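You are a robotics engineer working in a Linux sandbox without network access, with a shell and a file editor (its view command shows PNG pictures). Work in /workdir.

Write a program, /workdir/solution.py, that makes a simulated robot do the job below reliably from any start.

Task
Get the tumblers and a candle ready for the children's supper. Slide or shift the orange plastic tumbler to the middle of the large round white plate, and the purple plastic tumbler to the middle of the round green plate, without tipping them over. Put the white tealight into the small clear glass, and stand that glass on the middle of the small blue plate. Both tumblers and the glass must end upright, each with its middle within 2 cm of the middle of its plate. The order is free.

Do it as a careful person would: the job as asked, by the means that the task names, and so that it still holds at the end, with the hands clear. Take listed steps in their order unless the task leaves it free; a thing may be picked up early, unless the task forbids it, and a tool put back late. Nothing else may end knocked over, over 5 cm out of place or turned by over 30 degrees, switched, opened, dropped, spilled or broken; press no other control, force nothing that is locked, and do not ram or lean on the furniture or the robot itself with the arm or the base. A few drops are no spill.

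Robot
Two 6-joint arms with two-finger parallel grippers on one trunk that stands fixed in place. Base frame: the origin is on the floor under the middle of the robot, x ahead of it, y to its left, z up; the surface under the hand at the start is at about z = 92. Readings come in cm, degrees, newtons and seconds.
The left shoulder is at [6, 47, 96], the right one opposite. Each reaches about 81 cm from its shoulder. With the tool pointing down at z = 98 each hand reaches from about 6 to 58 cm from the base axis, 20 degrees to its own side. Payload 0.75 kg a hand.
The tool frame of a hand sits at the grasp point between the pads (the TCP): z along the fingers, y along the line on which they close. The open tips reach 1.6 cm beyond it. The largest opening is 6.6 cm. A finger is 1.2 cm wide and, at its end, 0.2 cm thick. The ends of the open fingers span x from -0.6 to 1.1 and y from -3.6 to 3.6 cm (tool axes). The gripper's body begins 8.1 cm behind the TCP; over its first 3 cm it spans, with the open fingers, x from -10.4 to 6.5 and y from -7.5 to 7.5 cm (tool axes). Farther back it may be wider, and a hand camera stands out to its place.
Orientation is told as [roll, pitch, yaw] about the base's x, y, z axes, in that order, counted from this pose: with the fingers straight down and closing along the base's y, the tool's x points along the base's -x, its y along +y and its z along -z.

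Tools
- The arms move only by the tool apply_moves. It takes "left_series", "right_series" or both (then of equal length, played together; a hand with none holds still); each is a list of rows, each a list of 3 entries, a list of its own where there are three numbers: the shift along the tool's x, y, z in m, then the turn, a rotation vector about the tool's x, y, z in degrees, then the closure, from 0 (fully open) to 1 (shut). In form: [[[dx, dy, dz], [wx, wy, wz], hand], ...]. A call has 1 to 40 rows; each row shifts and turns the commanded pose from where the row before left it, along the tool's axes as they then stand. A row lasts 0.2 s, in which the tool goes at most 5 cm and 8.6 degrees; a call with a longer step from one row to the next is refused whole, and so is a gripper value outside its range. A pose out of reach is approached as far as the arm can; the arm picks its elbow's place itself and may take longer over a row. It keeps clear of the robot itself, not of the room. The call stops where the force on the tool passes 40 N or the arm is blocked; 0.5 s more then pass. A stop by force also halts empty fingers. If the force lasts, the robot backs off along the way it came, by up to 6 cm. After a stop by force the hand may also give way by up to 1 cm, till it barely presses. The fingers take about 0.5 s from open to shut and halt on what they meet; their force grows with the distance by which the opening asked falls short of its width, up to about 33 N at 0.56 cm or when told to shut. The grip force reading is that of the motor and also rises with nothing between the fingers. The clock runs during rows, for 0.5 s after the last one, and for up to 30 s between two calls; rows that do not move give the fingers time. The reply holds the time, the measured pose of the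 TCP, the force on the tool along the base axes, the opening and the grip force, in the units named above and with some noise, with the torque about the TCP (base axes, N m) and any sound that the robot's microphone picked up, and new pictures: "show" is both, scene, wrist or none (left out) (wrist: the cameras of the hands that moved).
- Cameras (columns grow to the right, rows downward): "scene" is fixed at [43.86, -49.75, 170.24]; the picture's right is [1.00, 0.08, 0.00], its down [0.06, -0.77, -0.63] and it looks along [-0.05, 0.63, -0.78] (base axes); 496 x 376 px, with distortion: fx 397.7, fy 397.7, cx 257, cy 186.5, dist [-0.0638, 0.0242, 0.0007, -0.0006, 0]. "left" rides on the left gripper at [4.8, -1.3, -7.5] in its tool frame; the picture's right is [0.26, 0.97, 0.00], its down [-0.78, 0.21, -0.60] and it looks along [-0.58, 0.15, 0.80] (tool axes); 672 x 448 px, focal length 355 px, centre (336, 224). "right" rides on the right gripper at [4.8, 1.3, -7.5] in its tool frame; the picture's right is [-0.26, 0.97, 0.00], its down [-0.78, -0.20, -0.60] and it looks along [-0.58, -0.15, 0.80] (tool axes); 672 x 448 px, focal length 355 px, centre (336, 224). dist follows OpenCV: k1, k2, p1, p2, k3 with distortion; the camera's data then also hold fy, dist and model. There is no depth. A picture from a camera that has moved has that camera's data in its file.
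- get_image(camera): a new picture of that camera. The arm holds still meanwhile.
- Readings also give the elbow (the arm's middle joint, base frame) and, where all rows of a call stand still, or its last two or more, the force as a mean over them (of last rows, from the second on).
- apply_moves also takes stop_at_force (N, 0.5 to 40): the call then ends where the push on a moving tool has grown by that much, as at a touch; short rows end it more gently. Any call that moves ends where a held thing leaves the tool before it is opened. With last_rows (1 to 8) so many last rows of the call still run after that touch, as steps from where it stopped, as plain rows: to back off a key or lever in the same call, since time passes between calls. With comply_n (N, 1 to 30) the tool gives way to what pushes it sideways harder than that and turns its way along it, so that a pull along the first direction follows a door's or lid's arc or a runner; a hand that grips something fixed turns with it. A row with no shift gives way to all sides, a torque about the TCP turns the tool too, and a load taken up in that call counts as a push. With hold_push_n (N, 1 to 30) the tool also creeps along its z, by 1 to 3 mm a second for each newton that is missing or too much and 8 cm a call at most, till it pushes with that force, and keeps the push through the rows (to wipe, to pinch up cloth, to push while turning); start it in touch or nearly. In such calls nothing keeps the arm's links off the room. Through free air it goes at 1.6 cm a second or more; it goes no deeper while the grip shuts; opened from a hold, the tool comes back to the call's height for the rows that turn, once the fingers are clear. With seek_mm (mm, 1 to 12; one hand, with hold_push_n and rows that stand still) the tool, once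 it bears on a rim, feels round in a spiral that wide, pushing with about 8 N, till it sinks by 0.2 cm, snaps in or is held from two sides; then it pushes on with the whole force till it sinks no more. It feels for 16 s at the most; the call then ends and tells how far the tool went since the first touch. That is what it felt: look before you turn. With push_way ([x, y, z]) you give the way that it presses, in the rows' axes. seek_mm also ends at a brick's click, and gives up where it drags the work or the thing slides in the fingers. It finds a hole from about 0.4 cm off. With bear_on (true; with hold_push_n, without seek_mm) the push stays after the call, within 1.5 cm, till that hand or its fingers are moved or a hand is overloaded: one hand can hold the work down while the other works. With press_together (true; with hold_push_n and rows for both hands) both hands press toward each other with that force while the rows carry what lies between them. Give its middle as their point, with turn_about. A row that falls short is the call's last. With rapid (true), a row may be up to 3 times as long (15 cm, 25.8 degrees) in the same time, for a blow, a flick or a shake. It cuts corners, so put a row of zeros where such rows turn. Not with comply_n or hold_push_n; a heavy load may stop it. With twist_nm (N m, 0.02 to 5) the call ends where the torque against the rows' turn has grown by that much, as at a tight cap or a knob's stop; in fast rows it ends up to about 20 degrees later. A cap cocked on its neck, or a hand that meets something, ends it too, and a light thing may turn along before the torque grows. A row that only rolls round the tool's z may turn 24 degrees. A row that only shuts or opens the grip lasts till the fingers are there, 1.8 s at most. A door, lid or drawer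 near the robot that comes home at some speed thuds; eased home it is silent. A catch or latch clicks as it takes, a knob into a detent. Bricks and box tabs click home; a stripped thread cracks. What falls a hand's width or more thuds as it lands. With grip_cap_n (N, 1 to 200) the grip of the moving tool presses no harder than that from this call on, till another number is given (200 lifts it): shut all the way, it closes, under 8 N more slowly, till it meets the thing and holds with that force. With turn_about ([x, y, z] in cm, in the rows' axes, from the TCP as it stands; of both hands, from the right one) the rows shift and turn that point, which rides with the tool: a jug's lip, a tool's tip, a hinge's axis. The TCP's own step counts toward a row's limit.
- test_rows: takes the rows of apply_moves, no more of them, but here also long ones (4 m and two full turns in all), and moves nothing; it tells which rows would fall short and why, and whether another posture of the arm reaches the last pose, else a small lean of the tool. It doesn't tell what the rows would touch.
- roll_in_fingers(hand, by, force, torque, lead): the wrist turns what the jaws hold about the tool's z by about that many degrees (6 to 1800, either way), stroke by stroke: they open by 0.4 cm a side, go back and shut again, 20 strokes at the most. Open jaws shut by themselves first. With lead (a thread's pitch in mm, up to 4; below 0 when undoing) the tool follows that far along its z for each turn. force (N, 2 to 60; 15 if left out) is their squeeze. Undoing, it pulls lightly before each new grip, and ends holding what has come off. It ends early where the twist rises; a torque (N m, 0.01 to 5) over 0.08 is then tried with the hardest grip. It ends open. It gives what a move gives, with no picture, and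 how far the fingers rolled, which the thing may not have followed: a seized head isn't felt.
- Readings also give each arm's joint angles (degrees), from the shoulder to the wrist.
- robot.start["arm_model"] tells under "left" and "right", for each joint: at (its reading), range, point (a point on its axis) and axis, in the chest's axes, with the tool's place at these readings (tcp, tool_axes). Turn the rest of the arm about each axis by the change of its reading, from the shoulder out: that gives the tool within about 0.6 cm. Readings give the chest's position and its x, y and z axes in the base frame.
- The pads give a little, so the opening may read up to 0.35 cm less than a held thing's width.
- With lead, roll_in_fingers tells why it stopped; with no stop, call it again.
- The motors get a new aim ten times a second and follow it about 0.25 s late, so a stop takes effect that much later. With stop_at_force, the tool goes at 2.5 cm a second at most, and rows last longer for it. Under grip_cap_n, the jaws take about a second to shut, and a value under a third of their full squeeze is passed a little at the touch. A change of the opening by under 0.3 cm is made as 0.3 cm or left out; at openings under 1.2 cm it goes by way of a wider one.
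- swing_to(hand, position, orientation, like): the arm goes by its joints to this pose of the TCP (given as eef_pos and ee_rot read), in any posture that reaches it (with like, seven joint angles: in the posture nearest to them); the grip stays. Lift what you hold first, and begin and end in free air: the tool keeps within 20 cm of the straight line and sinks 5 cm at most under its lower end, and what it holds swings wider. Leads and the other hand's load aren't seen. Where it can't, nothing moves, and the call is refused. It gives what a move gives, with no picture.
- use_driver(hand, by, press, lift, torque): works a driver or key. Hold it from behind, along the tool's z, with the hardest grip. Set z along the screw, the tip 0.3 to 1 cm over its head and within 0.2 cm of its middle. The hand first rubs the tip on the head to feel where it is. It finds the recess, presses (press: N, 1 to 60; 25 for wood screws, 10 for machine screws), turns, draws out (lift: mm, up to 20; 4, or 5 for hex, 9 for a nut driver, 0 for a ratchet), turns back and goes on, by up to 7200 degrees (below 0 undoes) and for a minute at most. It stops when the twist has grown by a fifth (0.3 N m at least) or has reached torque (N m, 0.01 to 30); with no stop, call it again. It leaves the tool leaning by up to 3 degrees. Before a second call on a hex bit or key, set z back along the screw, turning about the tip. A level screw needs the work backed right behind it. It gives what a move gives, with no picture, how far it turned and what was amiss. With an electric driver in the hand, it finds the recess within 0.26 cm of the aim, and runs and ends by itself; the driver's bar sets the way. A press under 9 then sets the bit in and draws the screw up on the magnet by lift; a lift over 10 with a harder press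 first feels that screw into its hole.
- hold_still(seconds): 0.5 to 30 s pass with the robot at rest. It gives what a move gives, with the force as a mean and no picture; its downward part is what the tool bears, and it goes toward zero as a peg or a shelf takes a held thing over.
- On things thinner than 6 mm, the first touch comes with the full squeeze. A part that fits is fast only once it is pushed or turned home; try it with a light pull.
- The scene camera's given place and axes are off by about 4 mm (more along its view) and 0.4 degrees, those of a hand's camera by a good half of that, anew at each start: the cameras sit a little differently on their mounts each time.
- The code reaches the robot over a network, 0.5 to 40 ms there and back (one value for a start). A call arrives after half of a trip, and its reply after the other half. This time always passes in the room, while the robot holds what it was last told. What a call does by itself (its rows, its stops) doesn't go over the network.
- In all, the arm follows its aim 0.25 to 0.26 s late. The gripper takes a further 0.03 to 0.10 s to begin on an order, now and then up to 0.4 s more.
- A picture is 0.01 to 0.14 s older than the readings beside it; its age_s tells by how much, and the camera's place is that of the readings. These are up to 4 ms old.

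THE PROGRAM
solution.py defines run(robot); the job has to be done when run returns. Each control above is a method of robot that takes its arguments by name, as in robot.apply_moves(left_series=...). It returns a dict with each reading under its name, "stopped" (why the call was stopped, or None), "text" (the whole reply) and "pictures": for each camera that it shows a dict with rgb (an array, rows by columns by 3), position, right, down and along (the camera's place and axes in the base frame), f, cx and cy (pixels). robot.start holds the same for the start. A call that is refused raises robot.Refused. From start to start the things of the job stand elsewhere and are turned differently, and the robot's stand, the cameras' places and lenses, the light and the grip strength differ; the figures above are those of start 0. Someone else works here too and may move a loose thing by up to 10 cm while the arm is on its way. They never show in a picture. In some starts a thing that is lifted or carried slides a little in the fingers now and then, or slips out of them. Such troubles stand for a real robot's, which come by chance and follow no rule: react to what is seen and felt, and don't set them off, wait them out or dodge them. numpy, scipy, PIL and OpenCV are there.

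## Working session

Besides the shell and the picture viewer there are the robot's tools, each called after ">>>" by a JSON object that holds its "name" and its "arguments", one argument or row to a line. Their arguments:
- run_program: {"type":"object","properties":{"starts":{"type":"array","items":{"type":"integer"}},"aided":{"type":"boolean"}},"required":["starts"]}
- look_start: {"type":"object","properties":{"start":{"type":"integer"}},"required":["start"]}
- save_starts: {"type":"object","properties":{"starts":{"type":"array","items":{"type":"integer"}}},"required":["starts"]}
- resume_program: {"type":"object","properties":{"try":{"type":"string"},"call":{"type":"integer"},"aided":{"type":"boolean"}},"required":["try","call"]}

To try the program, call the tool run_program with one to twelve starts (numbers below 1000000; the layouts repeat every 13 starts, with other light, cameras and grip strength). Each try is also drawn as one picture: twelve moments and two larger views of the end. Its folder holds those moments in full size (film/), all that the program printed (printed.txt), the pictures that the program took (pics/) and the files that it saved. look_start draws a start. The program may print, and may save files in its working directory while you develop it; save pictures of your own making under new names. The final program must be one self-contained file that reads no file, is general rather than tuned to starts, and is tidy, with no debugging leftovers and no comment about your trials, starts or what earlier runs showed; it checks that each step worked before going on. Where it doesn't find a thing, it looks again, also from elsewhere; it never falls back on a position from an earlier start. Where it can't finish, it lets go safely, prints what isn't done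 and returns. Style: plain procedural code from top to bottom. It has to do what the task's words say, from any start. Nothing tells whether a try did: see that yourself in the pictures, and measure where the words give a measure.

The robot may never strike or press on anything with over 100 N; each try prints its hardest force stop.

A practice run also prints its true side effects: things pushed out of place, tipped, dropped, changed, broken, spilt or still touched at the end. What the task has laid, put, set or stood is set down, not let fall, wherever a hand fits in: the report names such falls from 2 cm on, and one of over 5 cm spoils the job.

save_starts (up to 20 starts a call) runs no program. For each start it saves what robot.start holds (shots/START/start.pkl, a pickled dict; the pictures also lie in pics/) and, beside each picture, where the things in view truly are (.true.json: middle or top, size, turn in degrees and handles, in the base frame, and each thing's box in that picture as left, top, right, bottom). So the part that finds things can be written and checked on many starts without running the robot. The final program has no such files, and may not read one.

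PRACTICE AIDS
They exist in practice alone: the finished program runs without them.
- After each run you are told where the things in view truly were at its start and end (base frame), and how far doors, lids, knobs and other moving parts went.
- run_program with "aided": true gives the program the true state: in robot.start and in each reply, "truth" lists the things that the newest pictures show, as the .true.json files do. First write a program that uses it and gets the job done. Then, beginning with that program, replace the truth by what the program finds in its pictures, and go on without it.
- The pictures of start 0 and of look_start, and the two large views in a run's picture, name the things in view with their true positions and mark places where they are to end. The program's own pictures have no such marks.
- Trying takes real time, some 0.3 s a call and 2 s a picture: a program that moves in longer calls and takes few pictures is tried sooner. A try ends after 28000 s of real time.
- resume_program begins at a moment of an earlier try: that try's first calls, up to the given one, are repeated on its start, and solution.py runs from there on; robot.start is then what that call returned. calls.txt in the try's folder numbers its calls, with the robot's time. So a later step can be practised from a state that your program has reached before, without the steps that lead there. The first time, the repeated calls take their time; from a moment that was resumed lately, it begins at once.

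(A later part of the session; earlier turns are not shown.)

View /workdir/dev/m.png

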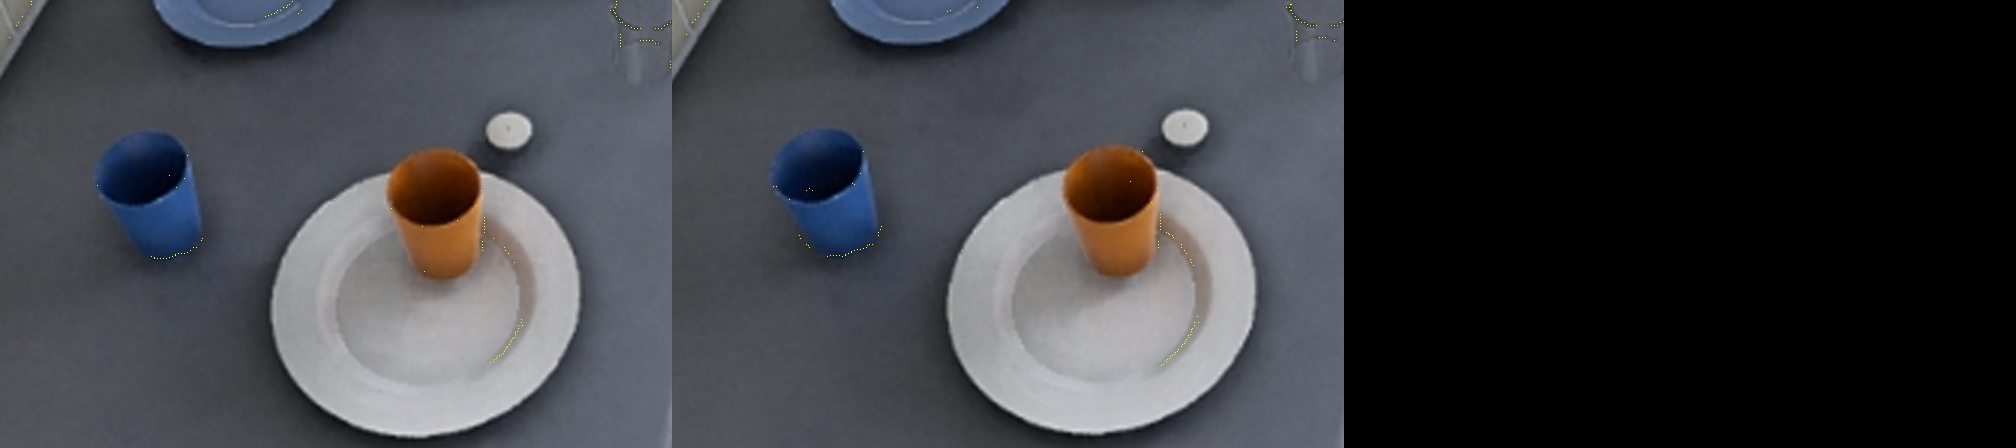

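```bash
cd /workdir; wc -l dev/sol.py; sed -n 1,330p dev/sol.py
```

```text
930 dev/sol.py
"""Centre the two tumblers on their plates, put the tealight into the glass and stand the glass on the blue plate.

Lengths are in cm and angles in degrees. Every picture refines one map, which holds the places of the things
together with the errors of the arms' joint readings. A "spot" is a pose of a hand with a level closing axis:
x, y, z of the middle of the fingertips, the bearing of the camera's side, and the fingers' lean to that bearing.
"""
import itertools

import cv2
import numpy as np
from scipy.ndimage import map_coordinates
from scipy.optimize import least_squares
from scipy.spatial.transform import Rotation

COUNTER, WALL, PLATE_FLOOR, GLASS_FLOOR = 92.0, 82.0, 0.5, 0.9
PLATES, TUMBLERS = ('white', 'green', 'blue'), ('orange', 'purple', 'spare')
GOAL = {'orange': 'white', 'purple': 'green', 'tealight': 'glass', 'glass': 'blue'}
TITLE = {'orange': 'orange tumbler', 'purple': 'purple tumbler', 'tealight': 'tealight', 'glass': 'glass',
         'white': 'white plate', 'green': 'green plate', 'blue': 'blue plate'}
# Outline by which a thing is seen: lowest height, radius there, greatest height, radius there.
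SHAPE = {'white': (1.95, 11.5, 2.2, 11.5), 'green': (1.9, 10.0, 2.2, 10.0), 'blue': (2.0, 8.8, 2.2, 8.8),
         'orange': (0.0, 2.6, 8.55, 3.5), 'purple': (0.0, 2.6, 8.55, 3.5), 'spare': (0.0, 2.6, 8.55, 3.5),
         'glass': (7.95, 2.9, 8.0, 2.9), 'tealight': (1.45, 1.86, 1.5, 1.86)}
# Grasp: height over the foot, how far the tips pass the axis, stand-off (back, up), opening before and
# after, width held, force, and the leans that suit it, best first.
TUMBLER_GRASP = {'height': 3.2, 'depth': 1.2, 'off': (6.5, 0), 'before': 6.6, 'after': 6.6, 'width': 5.9, 'force': 10,
                 'leans': (40, 45, 35)}
GRASP = {'orange': TUMBLER_GRASP, 'purple': TUMBLER_GRASP,
         'glass': {'height': 6.1, 'depth': 1.0, 'off': (6.5, 0), 'before': 6.6, 'after': 6.6, 'width': 5.7, 'force': 20,
                   'leans': (45, 50, 40, 54, 57, 60)},
         'tealight': {'height': 0.9, 'depth': 0, 'off': (0, 3.6), 'before': 5.4, 'after': 4.2, 'width': 3.7, 'force': 12,
                      'leans': (0, -8, 8, -15, 15, -22, 22, -28, 28)}}
TEALIGHT_DROP_HEIGHT = 6.9

SIDE = {'left': -1, 'right': 1}
SHOULDER = {'left': np.array([6.0, 47.0, 96.0]), 'right': np.array([6.0, -47.0, 96.0])}
UPPER_ARM, FOREARM, HAND, ELBOW_KINK = 30.58, 29.96, 20.0, 11.31
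FRICTION = np.array([0.1, 0.7, 0.45, 0.15, 0.3, 0.12])
WIDEST = 6.6
TIP, CAMERA = np.array([0.36, 0.0, 1.65]), np.array([4.8, 0.0, -7.5])
# One finger in the tool frame, y counted from its pad: its edge as the camera sees it, and its two convex parts.
FINGER_EDGE = np.array([[1.44, 1.61, -1.5], [0.87, 0.03, 1.68], [-0.14, 0.0, 1.62], [-1.98, 0.5, -3.5]])
FINGER_PARTS = [np.array([[0.87, 0, 1.7], [-0.14, 0, 1.65], [1.8, 2.4, -3.1], [1.9, 0.45, -3.8], [-2.6, 0.7, -5.2], [-2, 2.6, -4.5]]),
                np.array([[2.7, 0.55, -4.6], [2.7, 2.6, -4.5], [3.2, 0.6, -5.6], [3.2, 2.7, -5.6], [0, 0.6, -6], [0, 2.7, -6]])]
# Boxes round the rest of the hand, as ranges of x, y and z: rail, camera, bracket, wrist.
HAND_BOXES = [((-2, 2), (-7.5, 7.5), (-11.5, -8.1)), ((2, 6.5), (-3.5, 3.5), (-9.5, -7)),
              ((-11.2, -2), (-2.2, 2.2), (-13, -9.6)), ((-3.5, 3.5), (-3.5, 3.5), (-23, -11))]
BODY_POINTS = np.array([point for box in HAND_BOXES
                        for point in itertools.product(*(np.linspace(a, b, 2 + int((b - a) / 3)) for a, b in box))])

# Where the map keeps what: joint offsets and shift of each arm, turn and shift of the scene camera, feet of the things.
SLOT = {'left': np.arange(0, 9), 'right': np.arange(9, 18), 'scene': np.arange(18, 24),
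        **{name: np.arange(24 + 3 * k, 27 + 3 * k) for k, name in enumerate(SHAPE)}}
ARM_DOUBT = [0.7, 0.7, 0.7, 4.5, 4.5, 4.5, 1.2, 1.2, 1.2]


# ---------------------------------------------------------------- arm geometry

def about_z(angle):
    c, s = np.cos(np.radians(angle)), np.sin(np.radians(angle))
    return np.array([[c, -s, 0], [s, c, 0], [0, 0, 1]])


def about_y(angle):
    c, s = np.cos(np.radians(angle)), np.sin(np.radians(angle))
    return np.array([[c, 0, s], [0, 1, 0], [-s, 0, c]])


def wrapped(angle):
    return (angle + 180) % 360 - 180


def read_joints(reading, hand):
    j, side = reading[hand + '_joint angles'], SIDE[hand]
    return np.array([side * j[0], j[1] + ELBOW_KINK, j[3] - ELBOW_KINK, side * j[4], j[5], side * j[6]])


def read_pose(reading, hand):
    turn = Rotation.from_euler('xyz', reading[hand + '_ee_rot'], degrees=True).as_matrix()
    return np.array(reading[hand + '_eef_pos'], float), turn @ about_y(180)


def forward(hand, q):
    upper = about_z(q[0]) @ about_y(q[1])
    fore = upper @ about_y(q[2])
    axes = fore @ about_z(q[3]) @ about_y(q[4]) @ about_z(q[5])
    return SHOULDER[hand] + UPPER_ARM * upper[:, 2] + FOREARM * fore[:, 2] + HAND * axes[:, 2], axes


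def inverse(hand, position, axes):
    """Joint angles for a tool pose; out of reach, the elbow comes out straight."""
    w = position - HAND * axes[:, 2] - SHOULDER[hand]
    bend = np.arccos(np.clip((w @ w - UPPER_ARM ** 2 - FOREARM ** 2) / (2 * UPPER_ARM * FOREARM), -1, 1))
    pitch = np.arctan2(np.hypot(w[0], w[1]), w[2]) - np.arctan2(FOREARM * np.sin(bend), UPPER_ARM + FOREARM * np.cos(bend))
    arm = np.degrees([np.arctan2(w[1], w[0]), pitch, bend])
    m = (about_z(arm[0]) @ about_y(arm[1] + arm[2])).T @ axes
    return np.r_[arm, np.degrees([np.arctan2(m[1, 2], m[0, 2]), np.arccos(np.clip(m[2, 2], -1, 1)), np.arctan2(m[2, 1], -m[2, 0])])]


def steepest_wrist(roll):
    """How far the wrist may bend at this roll with the hand still clear of the forearm."""
    return np.interp(np.abs(roll), [70, 110, 145], [122, 112, 98])


def joint_room(q):
    """Degrees left to the nearest joint limit or stretched or folded pose."""
    return min(78 - q[1], q[1] + 35, q[2] - 10, 145 - q[2], 170 - abs(q[3]), q[4] - 10, steepest_wrist(q[5]) - q[4], 172 - abs(q[5]))


def true_pose(state, hand, q):
    position, axes = forward(hand, q + state[SLOT[hand][:6]])
    return position + state[SLOT[hand][6:]], axes


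def hand_pose(world, hand):
    return true_pose(world['state'], hand, read_joints(world['now'], hand))


def attitude(bearing, lean):
    return about_z(bearing) @ about_y(180 - lean) @ about_z(180)


def joints_for(world, hand, spot):
    """The joint readings that put a hand at a spot; at the end of its reach it leans a little more."""
    errors = world['state'][SLOT[hand]]
    for more in np.arange(0, 4.5, 0.5):
        axes = attitude(spot[3], spot[4] + more * np.sign(spot[4]))
        q = wrapped(inverse(hand, spot[:3] - axes @ TIP - errors[6:], axes) - errors[:6])
        if q[2] > 14:
            break
    return q


def spot_of(world, hand):
    position, axes = hand_pose(world, hand)
    bearing = np.degrees(np.arctan2(-axes[0, 1], axes[1, 1])) + 180
    lean = np.degrees(np.arctan2(axes[:, 2] @ about_z(bearing)[:, 0], -axes[2, 2]))
    return np.r_[position + axes @ TIP, wrapped(bearing), lean]


def backed(spot, back, up=0.0):
    """The spot drawn back along the fingers and raised."""
    return spot + np.r_[[0, 0, up] - back * attitude(*spot[3:])[:, 2], 0, 0]


# ---------------------------------------------------------------- finding things in one picture

def to_pixels(view, points):
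    p = (points - view['origin']) @ view['axes']
    xy = p[..., :2] / np.maximum(p[..., 2:], 0.05)
    r2 = np.minimum((xy ** 2).sum(-1, keepdims=True), 2.0)
    return xy * (1 + view['dist'][0] * r2 + view['dist'][1] * r2 ** 2) * view['focal'] + view['centre']


def to_rays(view, pixels):
    xy = seen = (pixels - view['centre']) / view['focal']
    for _ in range(4):
        r2 = (xy ** 2).sum(-1, keepdims=True)
        xy = seen / (1 + view['dist'][0] * r2 + view['dist'][1] * r2 ** 2)
    return np.concatenate([xy, np.ones_like(r2)], -1)


def on_level(origin, rays, level):
    return origin[:2] + rays[..., :2] * (level - origin[2]) / np.minimum(rays[..., 2:], -0.02)


def sample(image, pixels):
    if image.ndim == 3:
        return np.stack([sample(image[..., k], pixels) for k in range(image.shape[2])], -1)
    return map_coordinates(image, [pixels[..., 1] - 0.5, pixels[..., 0] - 0.5], order=1, mode='nearest')


def camera_of(picture):
    axes = Rotation.from_matrix(np.array([picture['right'], picture['down'], picture['along']], float).T).as_matrix()
    return {'origin': np.array(picture['position'], float), 'axes': axes, 'dist': picture.get('dist', [0, 0]),
            'focal': np.array([picture['f'], picture.get('fy', picture['f'])]), 'centre': np.array([picture['cx'], picture['cy']])}


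def finger_points(points, opening, side):
    return (points + [0, opening / 2, 0]) * [1, side, 1]


def mount_error(reading, hand):
    """How far a hand's camera sits off its given place, in tool axes, from where the fingers show."""
    picture = reading['pictures'][hand]
    view, (position, axes) = camera_of(picture), read_pose(reading, hand)
    corners = [finger_points(FINGER_EDGE, reading[hand + '_opening'], side)[::-side] for side in (-1, 1)]
    edges = np.array([[a + (b - a) * f, a + (b - a) * (f + 0.01)]
                      for line in corners for a, b in zip(line, line[1:]) for f in np.linspace(0.1, 0.9, 10)])
    light = cv2.GaussianBlur(np.log(picture['rgb'].mean(2, dtype=np.float32) + 10), (0, 0), 0.9)
    error = np.zeros(3)
    for step, count, blur in ((0.1, 9, 2.5), (0.03, 4, 1.0), (0.01, 3, 0.5)):
        gx, gy = (cv2.GaussianBlur(cv2.Sobel(light, -1, *order) / 8, (0, 0), blur) for order in ((1, 0), (0, 1)))
        trials = error + step * np.array(list(itertools.product(range(-count, count + 1), repeat=3)))
        at, ahead = (to_pixels(view, position + (edges[:, k] - trials[:, None]) @ axes.T) for k in (0, 1))
        along = (ahead - at) / np.linalg.norm(ahead - at, axis=-1, keepdims=True)
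        error = trials[np.clip(sample(gx, at) * along[..., 1] - sample(gy, at) * along[..., 0], -0.05, 0.1).mean(1).argmax()]
    return error


def crests(strength, angle, least, free):
    """Places and normals of the ridge lines of a filter's response."""
    rows, cols = np.nonzero((strength > least) & free)
    at, middle = np.stack([cols, rows], -1) + 0.5, strength[rows, cols]
    normal = np.stack([np.cos(angle[rows, cols]), np.sin(angle[rows, cols])], -1)
    before, after = sample(strength, at - normal), sample(strength, at + normal)
    top = (middle > before) & (middle >= after)
    shift = 0.5 * (before - after)[top] / (before + after - 2 * middle)[top]
    return at[top] + shift[:, None] * normal[top], normal[top]


def colour_classes(colour):
    red, blue, light = colour.T
    return {'green': (red < -0.1) & (blue < -0.12) & (light > -0.7),
            'blue': (red < -0.07) & (red > -0.33) & (blue > 0.085) & (blue < 0.33) & (light > -0.35),
            'spare': (red < -0.35) & (blue > 0.25),
            'purple': (red > 0.1) & (blue > 0.2),
            'orange': (red > 0.15) & (red - blue > 0.45),
            'white': (np.hypot(red - 0.04, blue + 0.07) < 0.13) & (light > -0.1),
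            'tealight': (np.hypot(red - 0.02, blue + 0.08) < 0.11) & (light > 0.25)}


def free_pixels(view, size, tool, opening):
    """The part of a picture that the hand's own fingers do not cover."""
    hidden = np.ones(size, np.uint8)
    hidden[1:-1, 1:-1] = 0
    for side, part in itertools.product((-1, 1), FINGER_PARTS if tool else []):
        corners = to_pixels(view, tool[0] + finger_points(part, opening, side) @ tool[1].T)
        cv2.fillConvexPoly(hidden, cv2.convexHull(corners.astype(np.int32)), 1)
    return cv2.dilate(hidden, np.ones((7, 7), np.uint8)) == 0


def edge_marks(rgb, free):
    """For each coloured thing, the edge points that have its colour on one side, with normals to that side."""
    rgb = cv2.GaussianBlur(rgb.astype(np.float32), (0, 0), 0.9)
    log = np.log(rgb + 10)
    colour = np.dstack([log[..., 0] - log[..., 1], log[..., 2] - log[..., 1], log.mean(2)])
    grey = free & (np.hypot(colour[..., 0] + 0.03, colour[..., 1] - 0.05) < 0.11) & (rgb[..., 1] > 55) & (rgb[..., 1] < 150)
    colour -= np.median(colour[grey], 0) if grey.sum() > 2000 else [-0.03, 0.05, 4.7]
    gx, gy = cv2.Sobel(rgb, -1, 1, 0) / 8, cv2.Sobel(rgb, -1, 0, 1) / 8
    xx, yy, xy = (gx * gx).sum(2), (gy * gy).sum(2), (gx * gy).sum(2)
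    at, normal = crests(np.sqrt(xx + yy), 0.5 * np.arctan2(2 * xy, xx - yy), 4.0, free)
    at, normal = np.vstack([at, at]), np.vstack([normal, -normal])
    inner, outer = sample(colour, at + 3 * normal), sample(colour, at - 3 * normal)
    inside, outside, marks = colour_classes(inner), colour_classes(outer), {}
    for name in inside:
        keep = inside[name] & (inner[:, 2] - outer[:, 2] > 0.18 if name in ('white', 'tealight') else ~outside[name])
        marks[name] = at[keep], normal[keep]
    return marks


def rim_marks(rgb, free, width):
    """Points on thin dark lines, as the rim of a clear glass makes them."""
    light = cv2.GaussianBlur(np.log(rgb.mean(2, dtype=np.float32) + 10), (0, 0), width)
    xx, yy, xy = (cv2.Sobel(light, -1, *order) / 4 for order in ((2, 0), (0, 2), (1, 1)))
    depth = (0.5 * (xx + yy) + np.hypot(0.5 * (xx - yy), xy)) * width ** 2
    at, normal = crests(depth, 0.5 * np.arctan2(2 * xy, xx - yy), 0.022, free)
    sides = np.stack([sample(light, at + side * 2.5 * width * normal) for side in (-1, 1)]) - sample(light, at)
    keep = (sides.min(0) > 0.04) & (sides.min(0) > 0.25 * sides.max(0))
    return np.vstack([at[keep], at[keep]]), np.vstack([normal[keep], -normal[keep]])


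def misfit(origin, rays, name, foot):
    """Angle in radians by which each ray misses the outline of an upright thing, and the outward direction there."""
    low, r_low, high, r_high = SHAPE[name]
    slope = rays[:, :2] / np.minimum(rays[:, 2:], -0.02)
    start = origin[:2] - foot[:2] + slope * (foot[2] - origin[2])
    taper = (r_high - r_low) / (high - low)
    run = np.linalg.norm(slope, axis=1) + 1e-9
    along = (start * slope).sum(1) / run
    across = np.sqrt(np.maximum((start ** 2).sum(1) - along ** 2, 0))
    height = np.clip((across * taper / np.sqrt(np.maximum(run ** 2 - taper ** 2, 1e-9)) - along) / run, low, high)
    radial = start + slope * height[:, None]
    radius = np.linalg.norm(radial, axis=1) + 1e-9
    outward = radial / radius[:, None]
    distance = np.abs(origin[2] - foot[2] - height) * np.sqrt(1 + run ** 2) + 1e-6
    return (radius - r_low - taper * (height - low)) / distance / np.sqrt(1 + (outward * slope).sum(1) ** 2), outward


def candidates(view, name, level, around, reach):
    """The likeliest middles of a thing's top circle, each with its apparent scale, by voting."""
    (at, normal), (high, radius) = view['marks'][name], SHAPE[name][2:]
    point, beside, within = (on_level(view['origin'], to_rays(view, pixels) @ view['axes'].T, level + high)
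                             for pixels in (at, at + normal[:, ::-1] * [1, -1], at + normal))
    length = np.linalg.norm(beside - point, axis=1)
    inward = (beside - point)[:, ::-1] * [1, -1] / (length[:, None] + 1e-9)
    inward *= np.sign(((within - point) * inward).sum(1))[:, None]
    cell, corner, scales = radius / 10, around - reach, np.geomspace(0.8, 1.25, 7)
    size = (2 * reach / cell).astype(int)
    votes = np.stack([cv2.GaussianBlur(np.histogram2d(*((point + scale * radius * inward - corner) / cell).T, size, [[0, k] for k in size],
                                                      weights=np.minimum(length, 2 * cell) / (2 * np.pi * scale * radius))[0], (0, 0), 1.3)
                      for scale in scales])
    best, found = votes.max(0), []
    while len(found) < 3 and best.max() > 0.006:
        i, j = np.unravel_index(best.argmax(), best.shape)
        found.append((corner + (np.array([i, j]) + 0.5) * cell, scales[votes[:, i, j].argmax()]))
        best[max(i - 5, 0):i + 6, max(j - 5, 0):j + 6] = 0
    return found


def tilted(view, change):
    turn = Rotation.from_rotvec([change[0], change[1], 0], degrees=True).as_matrix()
    return {**view, 'origin': view['origin'] + [0, 0, change[2]], 'axes': turn @ view['axes']}


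def coverage(view, name, foot, outward):
    """The share of a thing's outline on which marks were met, and that share of its part in sight."""
    low, r_low, high, r_high = SHAPE[name]
    angle = (np.arange(36) + 0.5) * np.pi / 18
    ring = np.stack([np.cos(angle), np.sin(angle), 0 * angle], -1)
    upper, lower = foot + ring * r_high + [0, 0, high], foot + ring * r_low + [0, 0, low]
    ray = upper - view['origin']
    is_upper = (ray * ring).sum(1) / np.minimum(ray[:, 2], -0.01) < (r_high - r_low) / (high - low)
    outline = np.where(is_upper[:, None], upper, lower)
    pixels = to_pixels(view, outline)
    in_sight = sample(view['free'].astype(np.float32), pixels) > 0.5
    for other, other_foot in view['solid'].items():
        if other != name and other_foot[2] + SHAPE[other][2] > foot[2] + high + 0.8:
            in_sight &= misfit(view['origin'], outline - view['origin'], other, other_foot)[0] > 0
    arc = np.linalg.norm(np.roll(pixels, 1, 0) - pixels, axis=1)
    hits = np.bincount((np.arctan2(outward[:, 1], outward[:, 0]) // (np.pi / 18)).astype(int) % 36, minlength=36)
    met = hits >= 0.3 * np.minimum(arc, np.median(arc))
    return met.sum() / 36, met.sum() / max((in_sight | met).sum(), 1)


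def fit_outline(view, name, level, xy, scale, doubt):
    """Fit a thing's outline to the marks near a candidate, letting the camera's tilt and height give by about doubt."""
    (at, normal), (high, radius) = view['marks'][name], SHAPE[name][2:]
    rays, nudged = to_rays(view, at), to_rays(view, at + normal)
    steep = 0.55 / (rays ** 2).sum(1)
```

```bash
cd /workdir; sed -n 330,660p dev/sol.py
```

```text
    steep = 0.55 / (rays ** 2).sum(1)

    def pixels_off(x, some):
        camera = tilted(view, x)
        miss, outward = misfit(camera['origin'], some @ camera['axes'].T, name, np.r_[x[3:], level])
        return miss * view['focal'][0], outward

    drop = view['origin'][2] - level - high
    x = np.r_[0, 0, drop / scale - drop, view['origin'][:2] + (xy - view['origin'][:2]) / scale]
    per_cm = view['focal'][0] / np.linalg.norm(np.r_[xy, level + high] - view['origin'])
    fine = np.hypot(1.2, 0.06 * per_cm)
    for gate in (*np.hypot(fine, np.array([0.2, 0.08, 0.025, 0]) * radius * per_cm), None):
        miss, outward = pixels_off(x, rays)
        near = (np.abs(miss) < (gate or fine)) & (miss - pixels_off(x, nudged)[0] > steep)
        if near.sum() < 12:
            return None
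        if gate:
            some = rays[near][::1 + near.sum() // 150]
            x = least_squares(lambda y: np.r_[pixels_off(y, some)[0] * 3 / gate, np.repeat(y[:3] / doubt, 9) / 2],
                              x, loss='soft_l1', max_nfev=8).x
    camera = tilted(view, x)
    share, of_visible = coverage(camera, name, np.r_[x[3:], level], outward[near])
    to_top = view['axes'] @ camera['axes'].T @ (np.r_[x[3:], level + high] - camera['origin'])
    order = np.argsort(np.arctan2(outward[near, 1], outward[near, 0]))
    return {'xy': on_level(view['origin'], to_top, level + high), 'share': share, 'of_visible': of_visible,
            'rays': rays[near][order[np.linspace(0, len(order) - 1, 24).astype(int)]],
            'blur': np.hypot(1.0, 0.1 * per_cm) / view['focal'][0],
            'score': share + of_visible - 0.02 * ((x[:3] / doubt) ** 2).sum()}


# ---------------------------------------------------------------- the map

def new_world(start):
    state = np.r_[np.zeros(24), np.ravel([[50, 0, COUNTER + PLATE_FLOOR * (name in ('orange', 'purple'))] for name in SHAPE])]
    doubt = np.r_[ARM_DOUBT, ARM_DOUBT, [0.4] * 3, [0.5] * 3, [40, 40, 0.05] * len(SHAPE)]
    return {'state': state, 'cover': np.diag(doubt ** 2), 'known': set(), 'now': start, 'held': None,
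            'mount': {hand: mount_error(start, hand) for hand in SIDE},
            'aim': {hand: inverse(hand, *read_pose(start, hand)) for hand in SIDE},
            'way': {hand: np.zeros(6) for hand in SIDE}, 'closure': {hand: 0.0 for hand in SIDE},
            'looked': {hand: read_joints(start, hand) for hand in SIDE}}


def foot_of(world, name):
    return world['state'][SLOT[name]]


def expect(world, name, foot, sideways, upward):
    """Forget what was measured of a thing and expect its foot here, within so much."""
    k = SLOT[name]
    world['state'][k] = foot
    world['cover'][k, :] = world['cover'][:, k] = 0
    world['cover'][k, k] = np.square([sideways, sideways, upward])


def camera_pose(world, camera, given, state):
    """Where a camera truly is, for one state of the map."""
    if camera == 'scene':
        errors = state[SLOT['scene']]
        return given['origin'] + errors[3:], Rotation.from_rotvec(errors[:3], degrees=True).as_matrix() @ given['axes']
    q = read_joints(world['now'], camera)
    (read, read_axes), (position, axes) = forward(camera, q), true_pose(state, camera, q)
    turn = axes @ read_axes.T
    return position + turn @ (given['origin'] - read) + axes @ world['mount'][camera], turn @ given['axes']


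def refit(world, camera, given, fits, loose):
    """The map's state, covariance and misfit after one picture, if the things in loose may have been moved."""
    prior, state, cover = world['state'], world['state'].copy(), world['cover'].copy()
    for name, fit in fits.items():
        state[SLOT[name][:2]] = fit['xy']
        cover[SLOT[name][:2], SLOT[name][:2]] += 36 * (name in loose)

    def residuals(x):
        origin, axes = camera_pose(world, camera, given, x)
        return np.concatenate([misfit(origin, fit['rays'] @ axes.T, name, x[SLOT[name]])[0] / fit['blur'] for name, fit in fits.items()])

    for _ in range(4):
        miss = residuals(state)
        slopes = np.zeros((len(miss), len(state)))
        for k in np.concatenate([SLOT[name] for name in (camera, *fits)]):
            slopes[:, k] = (residuals(state + 1e-4 * (np.arange(len(state)) == k)) - miss) / 1e-4
        surprise = slopes @ (state - prior) - miss
        weight = np.linalg.inv(slopes @ cover @ slopes.T + np.eye(len(miss)))
        gain = cover @ slopes.T @ weight
        state = prior + gain @ surprise
    cover -= gain @ slopes @ cover
    return state, (cover + cover.T) / 2, surprise @ weight @ surprise - 0.15 * len(miss)


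def is_plain(view, name, fit):
    """Whether an outline is complete enough to tell a thing's place without knowing it beforehand."""
    if name not in ('glass', 'tealight', 'white'):
        return fit['share'] > 0.45 and fit['of_visible'] > 0.62 and fit['score'] > 1.15
    crowded = name != 'white' and any(np.linalg.norm(fit['xy'] - foot[:2]) < 3 + SHAPE[name][3]
                                      for other, foot in view['solid'].items() if other in TUMBLERS)
    least = 0.45 if name == 'white' or view['origin'][2] < COUNTER + 45 else 0.72
    return fit['share'] > least and fit['of_visible'] > 0.75 and fit['score'] > 1.3 and not crowded


def find_things(world, view, doubt):
    """The best outline of each thing in a view; a poor one counts only where the thing was expected."""
    fits = {}
    for name in SHAPE:
        foot, known = foot_of(world, name), name in world['known']
        around, reach = (foot[:2], np.array([16, 16])) if known else (np.array([50, -5]), np.array([32, 60]))
        starts = candidates(view, name, foot[2], around, reach)
        if known and all(np.linalg.norm(xy - foot[:2]) > 0.5 for xy, _ in starts):
            starts.append((foot[:2], 1.0))
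        for fit in filter(None, [fit_outline(view, name, foot[2], xy, scale, doubt) for xy, scale in starts]):
            fit['plain'] = is_plain(view, name, fit)
            expected = known and np.linalg.norm(fit['xy'] - foot[:2]) < 1.5 + doubt[0]
            fit['score'] += 0.3 * expected
            usable = fit['plain'] or expected and fit['share'] > (0.45 if name == world['held'] else 0.25) and fit['of_visible'] > 0.55
            if usable and (name not in fits or fit['score'] > fits[name]['score']):
                fits[name] = fit
    return fits


def observe(world, camera, picture):
    """Take a picture into the map; returns the names of the things seen in it."""
    given, tool, opening, k = camera_of(picture), None, None, SLOT[camera]
    if camera in SIDE:
        q = read_joints(world['now'], camera)
        travel, world['looked'][camera] = np.abs(q - world['looked'][camera]).max(), q
        world['cover'][k, k] += (np.array([0.3, 0.3, 0.3, 1, 1, 1, 0.2, 0.2, 0.2]) * min(0.1 + 0.01 * travel, 0.6)) ** 2
        tool, opening = hand_pose(world, camera), world['now'][camera + '_opening']
    origin, axes = camera_pose(world, camera, given, world['state'])
    view = {**given, 'origin': origin, 'axes': axes, 'solid': {name: foot_of(world, name) for name in world['known'] - {'glass'}}}
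    free = view['free'] = free_pixels(view, picture['rgb'].shape[:2], tool, opening)
    rim_width = float(np.clip(0.075 * picture['f'] / max(origin[2] - COUNTER - 6, 5), 0.9, 3.0))
    view['marks'] = {**edge_marks(picture['rgb'], free), 'glass': rim_marks(picture['rgb'], free, rim_width)}
    unsure = np.sqrt(world['cover'][k, k].max())
    fits = find_things(world, view, np.array([1, 1, 0.45]) + unsure * np.array([0.5, 0.5, 0.15]))

    loose = set()
    while fits:
        state, cover, strain = refit(world, camera, given, fits, loose)
        trials = {name: refit(world, camera, given, fits, loose | {name})[2] for name in fits if name not in loose and strain > 15}
        odd = min(trials, key=trials.get, default=None)
        if odd is None or trials[odd] > strain - 12:
            world['state'], world['cover'] = state, cover
            break
        if fits[odd]['plain']:
            loose.add(odd)
        else:
            del fits[odd]
    world['known'] |= set(fits)
    return set(fits)


# ---------------------------------------------------------------- clearance and planning

def hand_points(opening):
    """Points on the hand in the tool frame, and the gap that each must keep."""
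    blade = FINGER_PARTS[0]
    finger = np.vstack([*FINGER_PARTS, *(blade[[0, 1, 0, 1]] + f * (blade[2:] - blade[[0, 1, 0, 1]])[[0, 2, 1, 3]] for f in (0.33, 0.67))])
    fingers = np.vstack([finger_points(finger, opening, side) for side in (-1, 1)])
    return np.vstack([fingers, BODY_POINTS]), np.r_[np.full(len(fingers), 0.2), np.full(len(BODY_POINTS), 0.9)]


def gaps(world, points, ignore, wider=0.0):
    """How far each point is from the counter, the wall and the known things."""
    least = np.minimum(points[:, 2] - COUNTER, WALL - points[:, 0])
    for name in world['known'] - set(ignore):
        foot, (high, radius) = foot_of(world, name), SHAPE[name][2:]
        out = np.linalg.norm(points[:, :2] - foot[:2], axis=1)
        if name in PLATES:
            high = np.interp(out, [0.62 * radius, 0.85 * radius], [PLATE_FLOOR, high])
        beside, above = out - radius - wider, points[:, 2] - foot[2] - high
        least = np.minimum(least, np.hypot(np.maximum(beside, 0), np.maximum(above, 0)) + np.minimum(np.maximum(beside, above), 0))
    return least


def clearance(world, hand, q, opening=WIDEST, ignore=()):
    position, axes = true_pose(world['state'], hand, q)
    points, keep = hand_points(opening)
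    return (gaps(world, position + points @ axes.T, ignore) - keep).min()


def raised(world, hand, q):
    """The pose with the whole arm lifted at the shoulder until the hand is well over the things."""
    position = true_pose(world['state'], hand, q)[0]
    rise = max(COUNTER + 15 - position[2], 0) / np.linalg.norm(position[:2] - SHOULDER[hand][:2])
    return q - [0, np.degrees(rise), 0, 0, 0, 0]


def lookout(world, hand, name, spot):
    """The high pose before a grasp, with the wrist bent as far as it takes to have the thing in the picture."""
    q = raised(world, hand, joints_for(world, hand, backed(spot, *GRASP[name]['off'])))
    for _ in range(7):
        position, axes = true_pose(world['state'], hand, q)
        ray = (foot_of(world, name) - position) @ axes - CAMERA
        if ray[0] < -0.24 * ray[2] or abs(q[5]) > 60:
            break
        q[4] = min(q[4] + 3, steepest_wrist(q[5]))
    return q


def grasp_offset(name, lean):
    """From a thing's foot to the fingertips, in axes that turn with the bearing."""
    return GRASP[name]['depth'] * attitude(0, lean)[:, 2] + [0, 0, GRASP[name]['height']]


def spot_at(foot, offset, bearing, lean):
    return np.r_[foot + about_z(bearing) @ offset, bearing, lean]


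def goal_of(world, name):
    """Where a thing's foot is to be when the fingers let go."""
    return foot_of(world, GOAL[name]) + [0, 0, TEALIGHT_DROP_HEIGHT if name == 'tealight' else PLATE_FLOOR]


def site_cost(world, hand, name, spot):
    """How awkward it is to bring the open hand to a spot and away again; infinite where it can't be done."""
    at, off = joints_for(world, hand, spot), joints_for(world, hand, backed(spot, *GRASP[name]['off']))
    room = min(joint_room(at), joint_room(off))
    if room < 0 or np.abs(at - off).max() > 35:
        return np.inf
    ignore = (name, 'glass') if name == 'tealight' and spot[2] > COUNTER + 5 else (name,)
    gap = min(clearance(world, hand, q, GRASP[name]['before'], ignore) for q in (at, off, (off + raised(world, hand, off)) / 2))
    across = abs(np.sin(np.radians(spot[3] - at[0])))
    return 6 / min(room + 1, 15) + 2 / min(gap + 0.3, 3) + 0.5 * across if gap > 0 else np.inf


def sites(world, hand, name, foot, offset, lean):
    """All workable spots that put a thing's foot at a place, each with its cost, cheapest first."""
    spots = [spot_at(foot, offset, bearing, lean) for bearing in range(-180, 180, 10)]
    costs = [site_cost(world, hand, name, spot) for spot in spots]
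    return [(costs[k], spots[k]) for k in np.argsort(costs) if np.isfinite(costs[k])]


def carry_route(world, hand, name, offset, start, end, low):
    """The lowest level way between two spots that is clear for the hand and its load, with its lift, or None."""
    shift = np.r_[end[:3] - start[:3], wrapped(end[3] - start[3]), 0]
    steps = np.linspace(0, 1, 2 + int(max(np.linalg.norm(shift[:2]) / 2, abs(shift[3]) / 15)))
    angle = np.linspace(0, 2 * np.pi, 12, endpoint=False)
    rim = np.stack([np.cos(angle), np.sin(angle), 0 * angle], -1) * SHAPE[name][1]
    load = np.vstack([rim, rim * SHAPE[name][3] / SHAPE[name][1] + [0, 0, min(SHAPE[name][2], 4)]])
    ignore = (name, 'tealight') if name == 'glass' else (name,)
    for lift in (1.0, 3.2, 5.0, 10.0):
        spots = start + steps[:, None] * shift
        spots[:, 2] = max(low, end[2]) + lift
        path = [joints_for(world, hand, spot) for spot in spots]
        if min(map(joint_room, path)) < 0 or np.abs(np.diff(path, axis=0)).max() > 35:
            return None
        feet = [spot[:3] - about_z(spot[3]) @ offset for spot in spots]
        if (gaps(world, np.vstack([foot + load for foot in feet]), ignore, wider=0.6).min() > 0.6
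                and all(clearance(world, hand, q, GRASP[name]['width'], ignore) > 0.4 for q in path)):
            return spots, lift
    return None


def plan_job(world, name):
    """The hand and grasp spot that suit both taking a thing and putting it at its goal, or None."""
    options = []
    for hand, (rank, lean) in itertools.product(SIDE, enumerate(GRASP[name]['leans'])):
        offset = grasp_offset(name, lean)
        picks = sites(world, hand, name, foot_of(world, name), offset, lean)
        places = sites(world, hand, name, goal_of(world, name), offset, lean) if picks else []
        for (pick_cost, pick), (place_cost, place) in itertools.product(picks, places):
            turn = np.abs(joints_for(world, hand, pick) - joints_for(world, hand, place)).max()
            come = np.abs(joints_for(world, hand, pick) - read_joints(world['now'], hand)).max()
            cost = pick_cost + place_cost + 0.25 * rank + 0.005 * turn + 0.003 * min(come, 100) + 0.005 * abs(wrapped(pick[3] - place[3]))
            if turn < 150:
                options.append((cost, hand, offset, pick, place))
    best, least = None, np.inf
    for cost, hand, offset, pick, place in sorted(options, key=lambda option: option[0])[:150]:
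        route = carry_route(world, hand, name, offset, pick, place, pick[2]) if cost < least else None
        if route and cost + 0.5 * max(route[1] - 3.2, 0) < least:
            best, least = (hand, pick), cost + 0.5 * max(route[1] - 3.2, 0)
    return best


# ---------------------------------------------------------------- moving

def anchor(robot, world, hand):
    """Aim the arm at the pose that it has, so that the rows start from a known aim."""
    now = world['now']
    world['aim'][hand], world['way'][hand] = inverse(hand, *read_pose(now, hand)), np.zeros(6)
    world['now'] = robot.swing_to(hand=hand, position=now[hand + '_eef_pos'], orientation=now[hand + '_ee_rot'],
                                  like=now[hand + '_joint angles'])


def send(robot, world, hand, rows, **options):
    """Run rows; returns whether all of them ran."""
    for first in range(0, len(rows), 40):
        world['now'] = robot.apply_moves(**{hand + '_series': rows[first:first + 40]}, **options)
        if world['now']['stopped']:
            world['aim'][hand], world['way'][hand] = read_joints(world['now'], hand), np.zeros(6)
            return False
    return True


def rows_between(hand, start, end, step, closure):
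    """Rows that turn the joints evenly from start to end, none longer than step."""
    count = 1
    while True:
        poses = [forward(hand, q) for q in np.linspace(start, end, count + 1)]
        moves = [(a[1].T @ (b[0] - a[0]), Rotation.from_matrix(a[1].T @ b[1]).as_rotvec(degrees=True)) for a, b in zip(poses, poses[1:])]
        excess = max(max(np.linalg.norm(shift) / step, np.linalg.norm(turn) / 8) for shift, turn in moves)
        if excess <= 1:
            return [[(shift / 100).tolist(), turn.tolist(), closure] for shift, turn in moves]
        count = int(np.ceil(count * excess))


def run_path(robot, world, hand, path, step, slack=False):
    """Take the joints through a list of poses, aiming each ahead by what its friction holds back."""
    here, aim, way, rows = read_joints(world['now'], hand), world['aim'][hand], world['way'][hand], []
    sag = np.clip(aim - here - FRICTION * way, -3, 3)
    for start, end in zip([here, *path], path):
        way = np.where(np.abs(end - start) > 0.12, np.sign(end - start), 0 if slack else way)
        lead = sag + FRICTION * way
        if np.abs(start + lead - aim).max() > 0.05:
            rows += rows_between(hand, aim, start + lead, 3.0, world['closure'][hand])
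        aim = end + lead
        rows += rows_between(hand, start + lead, aim, step, world['closure'][hand])
    world['aim'][hand], world['way'][hand] = aim, way
    return send(robot, world, hand, rows)


def staggered(path):
    """The path in small steps that move the shoulder and the elbow in turn, first the one that lifts the hand."""
    steps = []
    for start, end in zip(path, path[1:]):
        shift, poses = end - start, np.linspace(start, end, 2 + int(np.abs(end - start)[1:3].min() / 1.3))
        for a, b in zip(poses, poses[1:]):
            between = (a + b) / 2
            between[1:3] = np.minimum(a, b)[1:3]
            steps += [between, b] if shift[1] * shift[2] < 0 else [b]
    return steps
```

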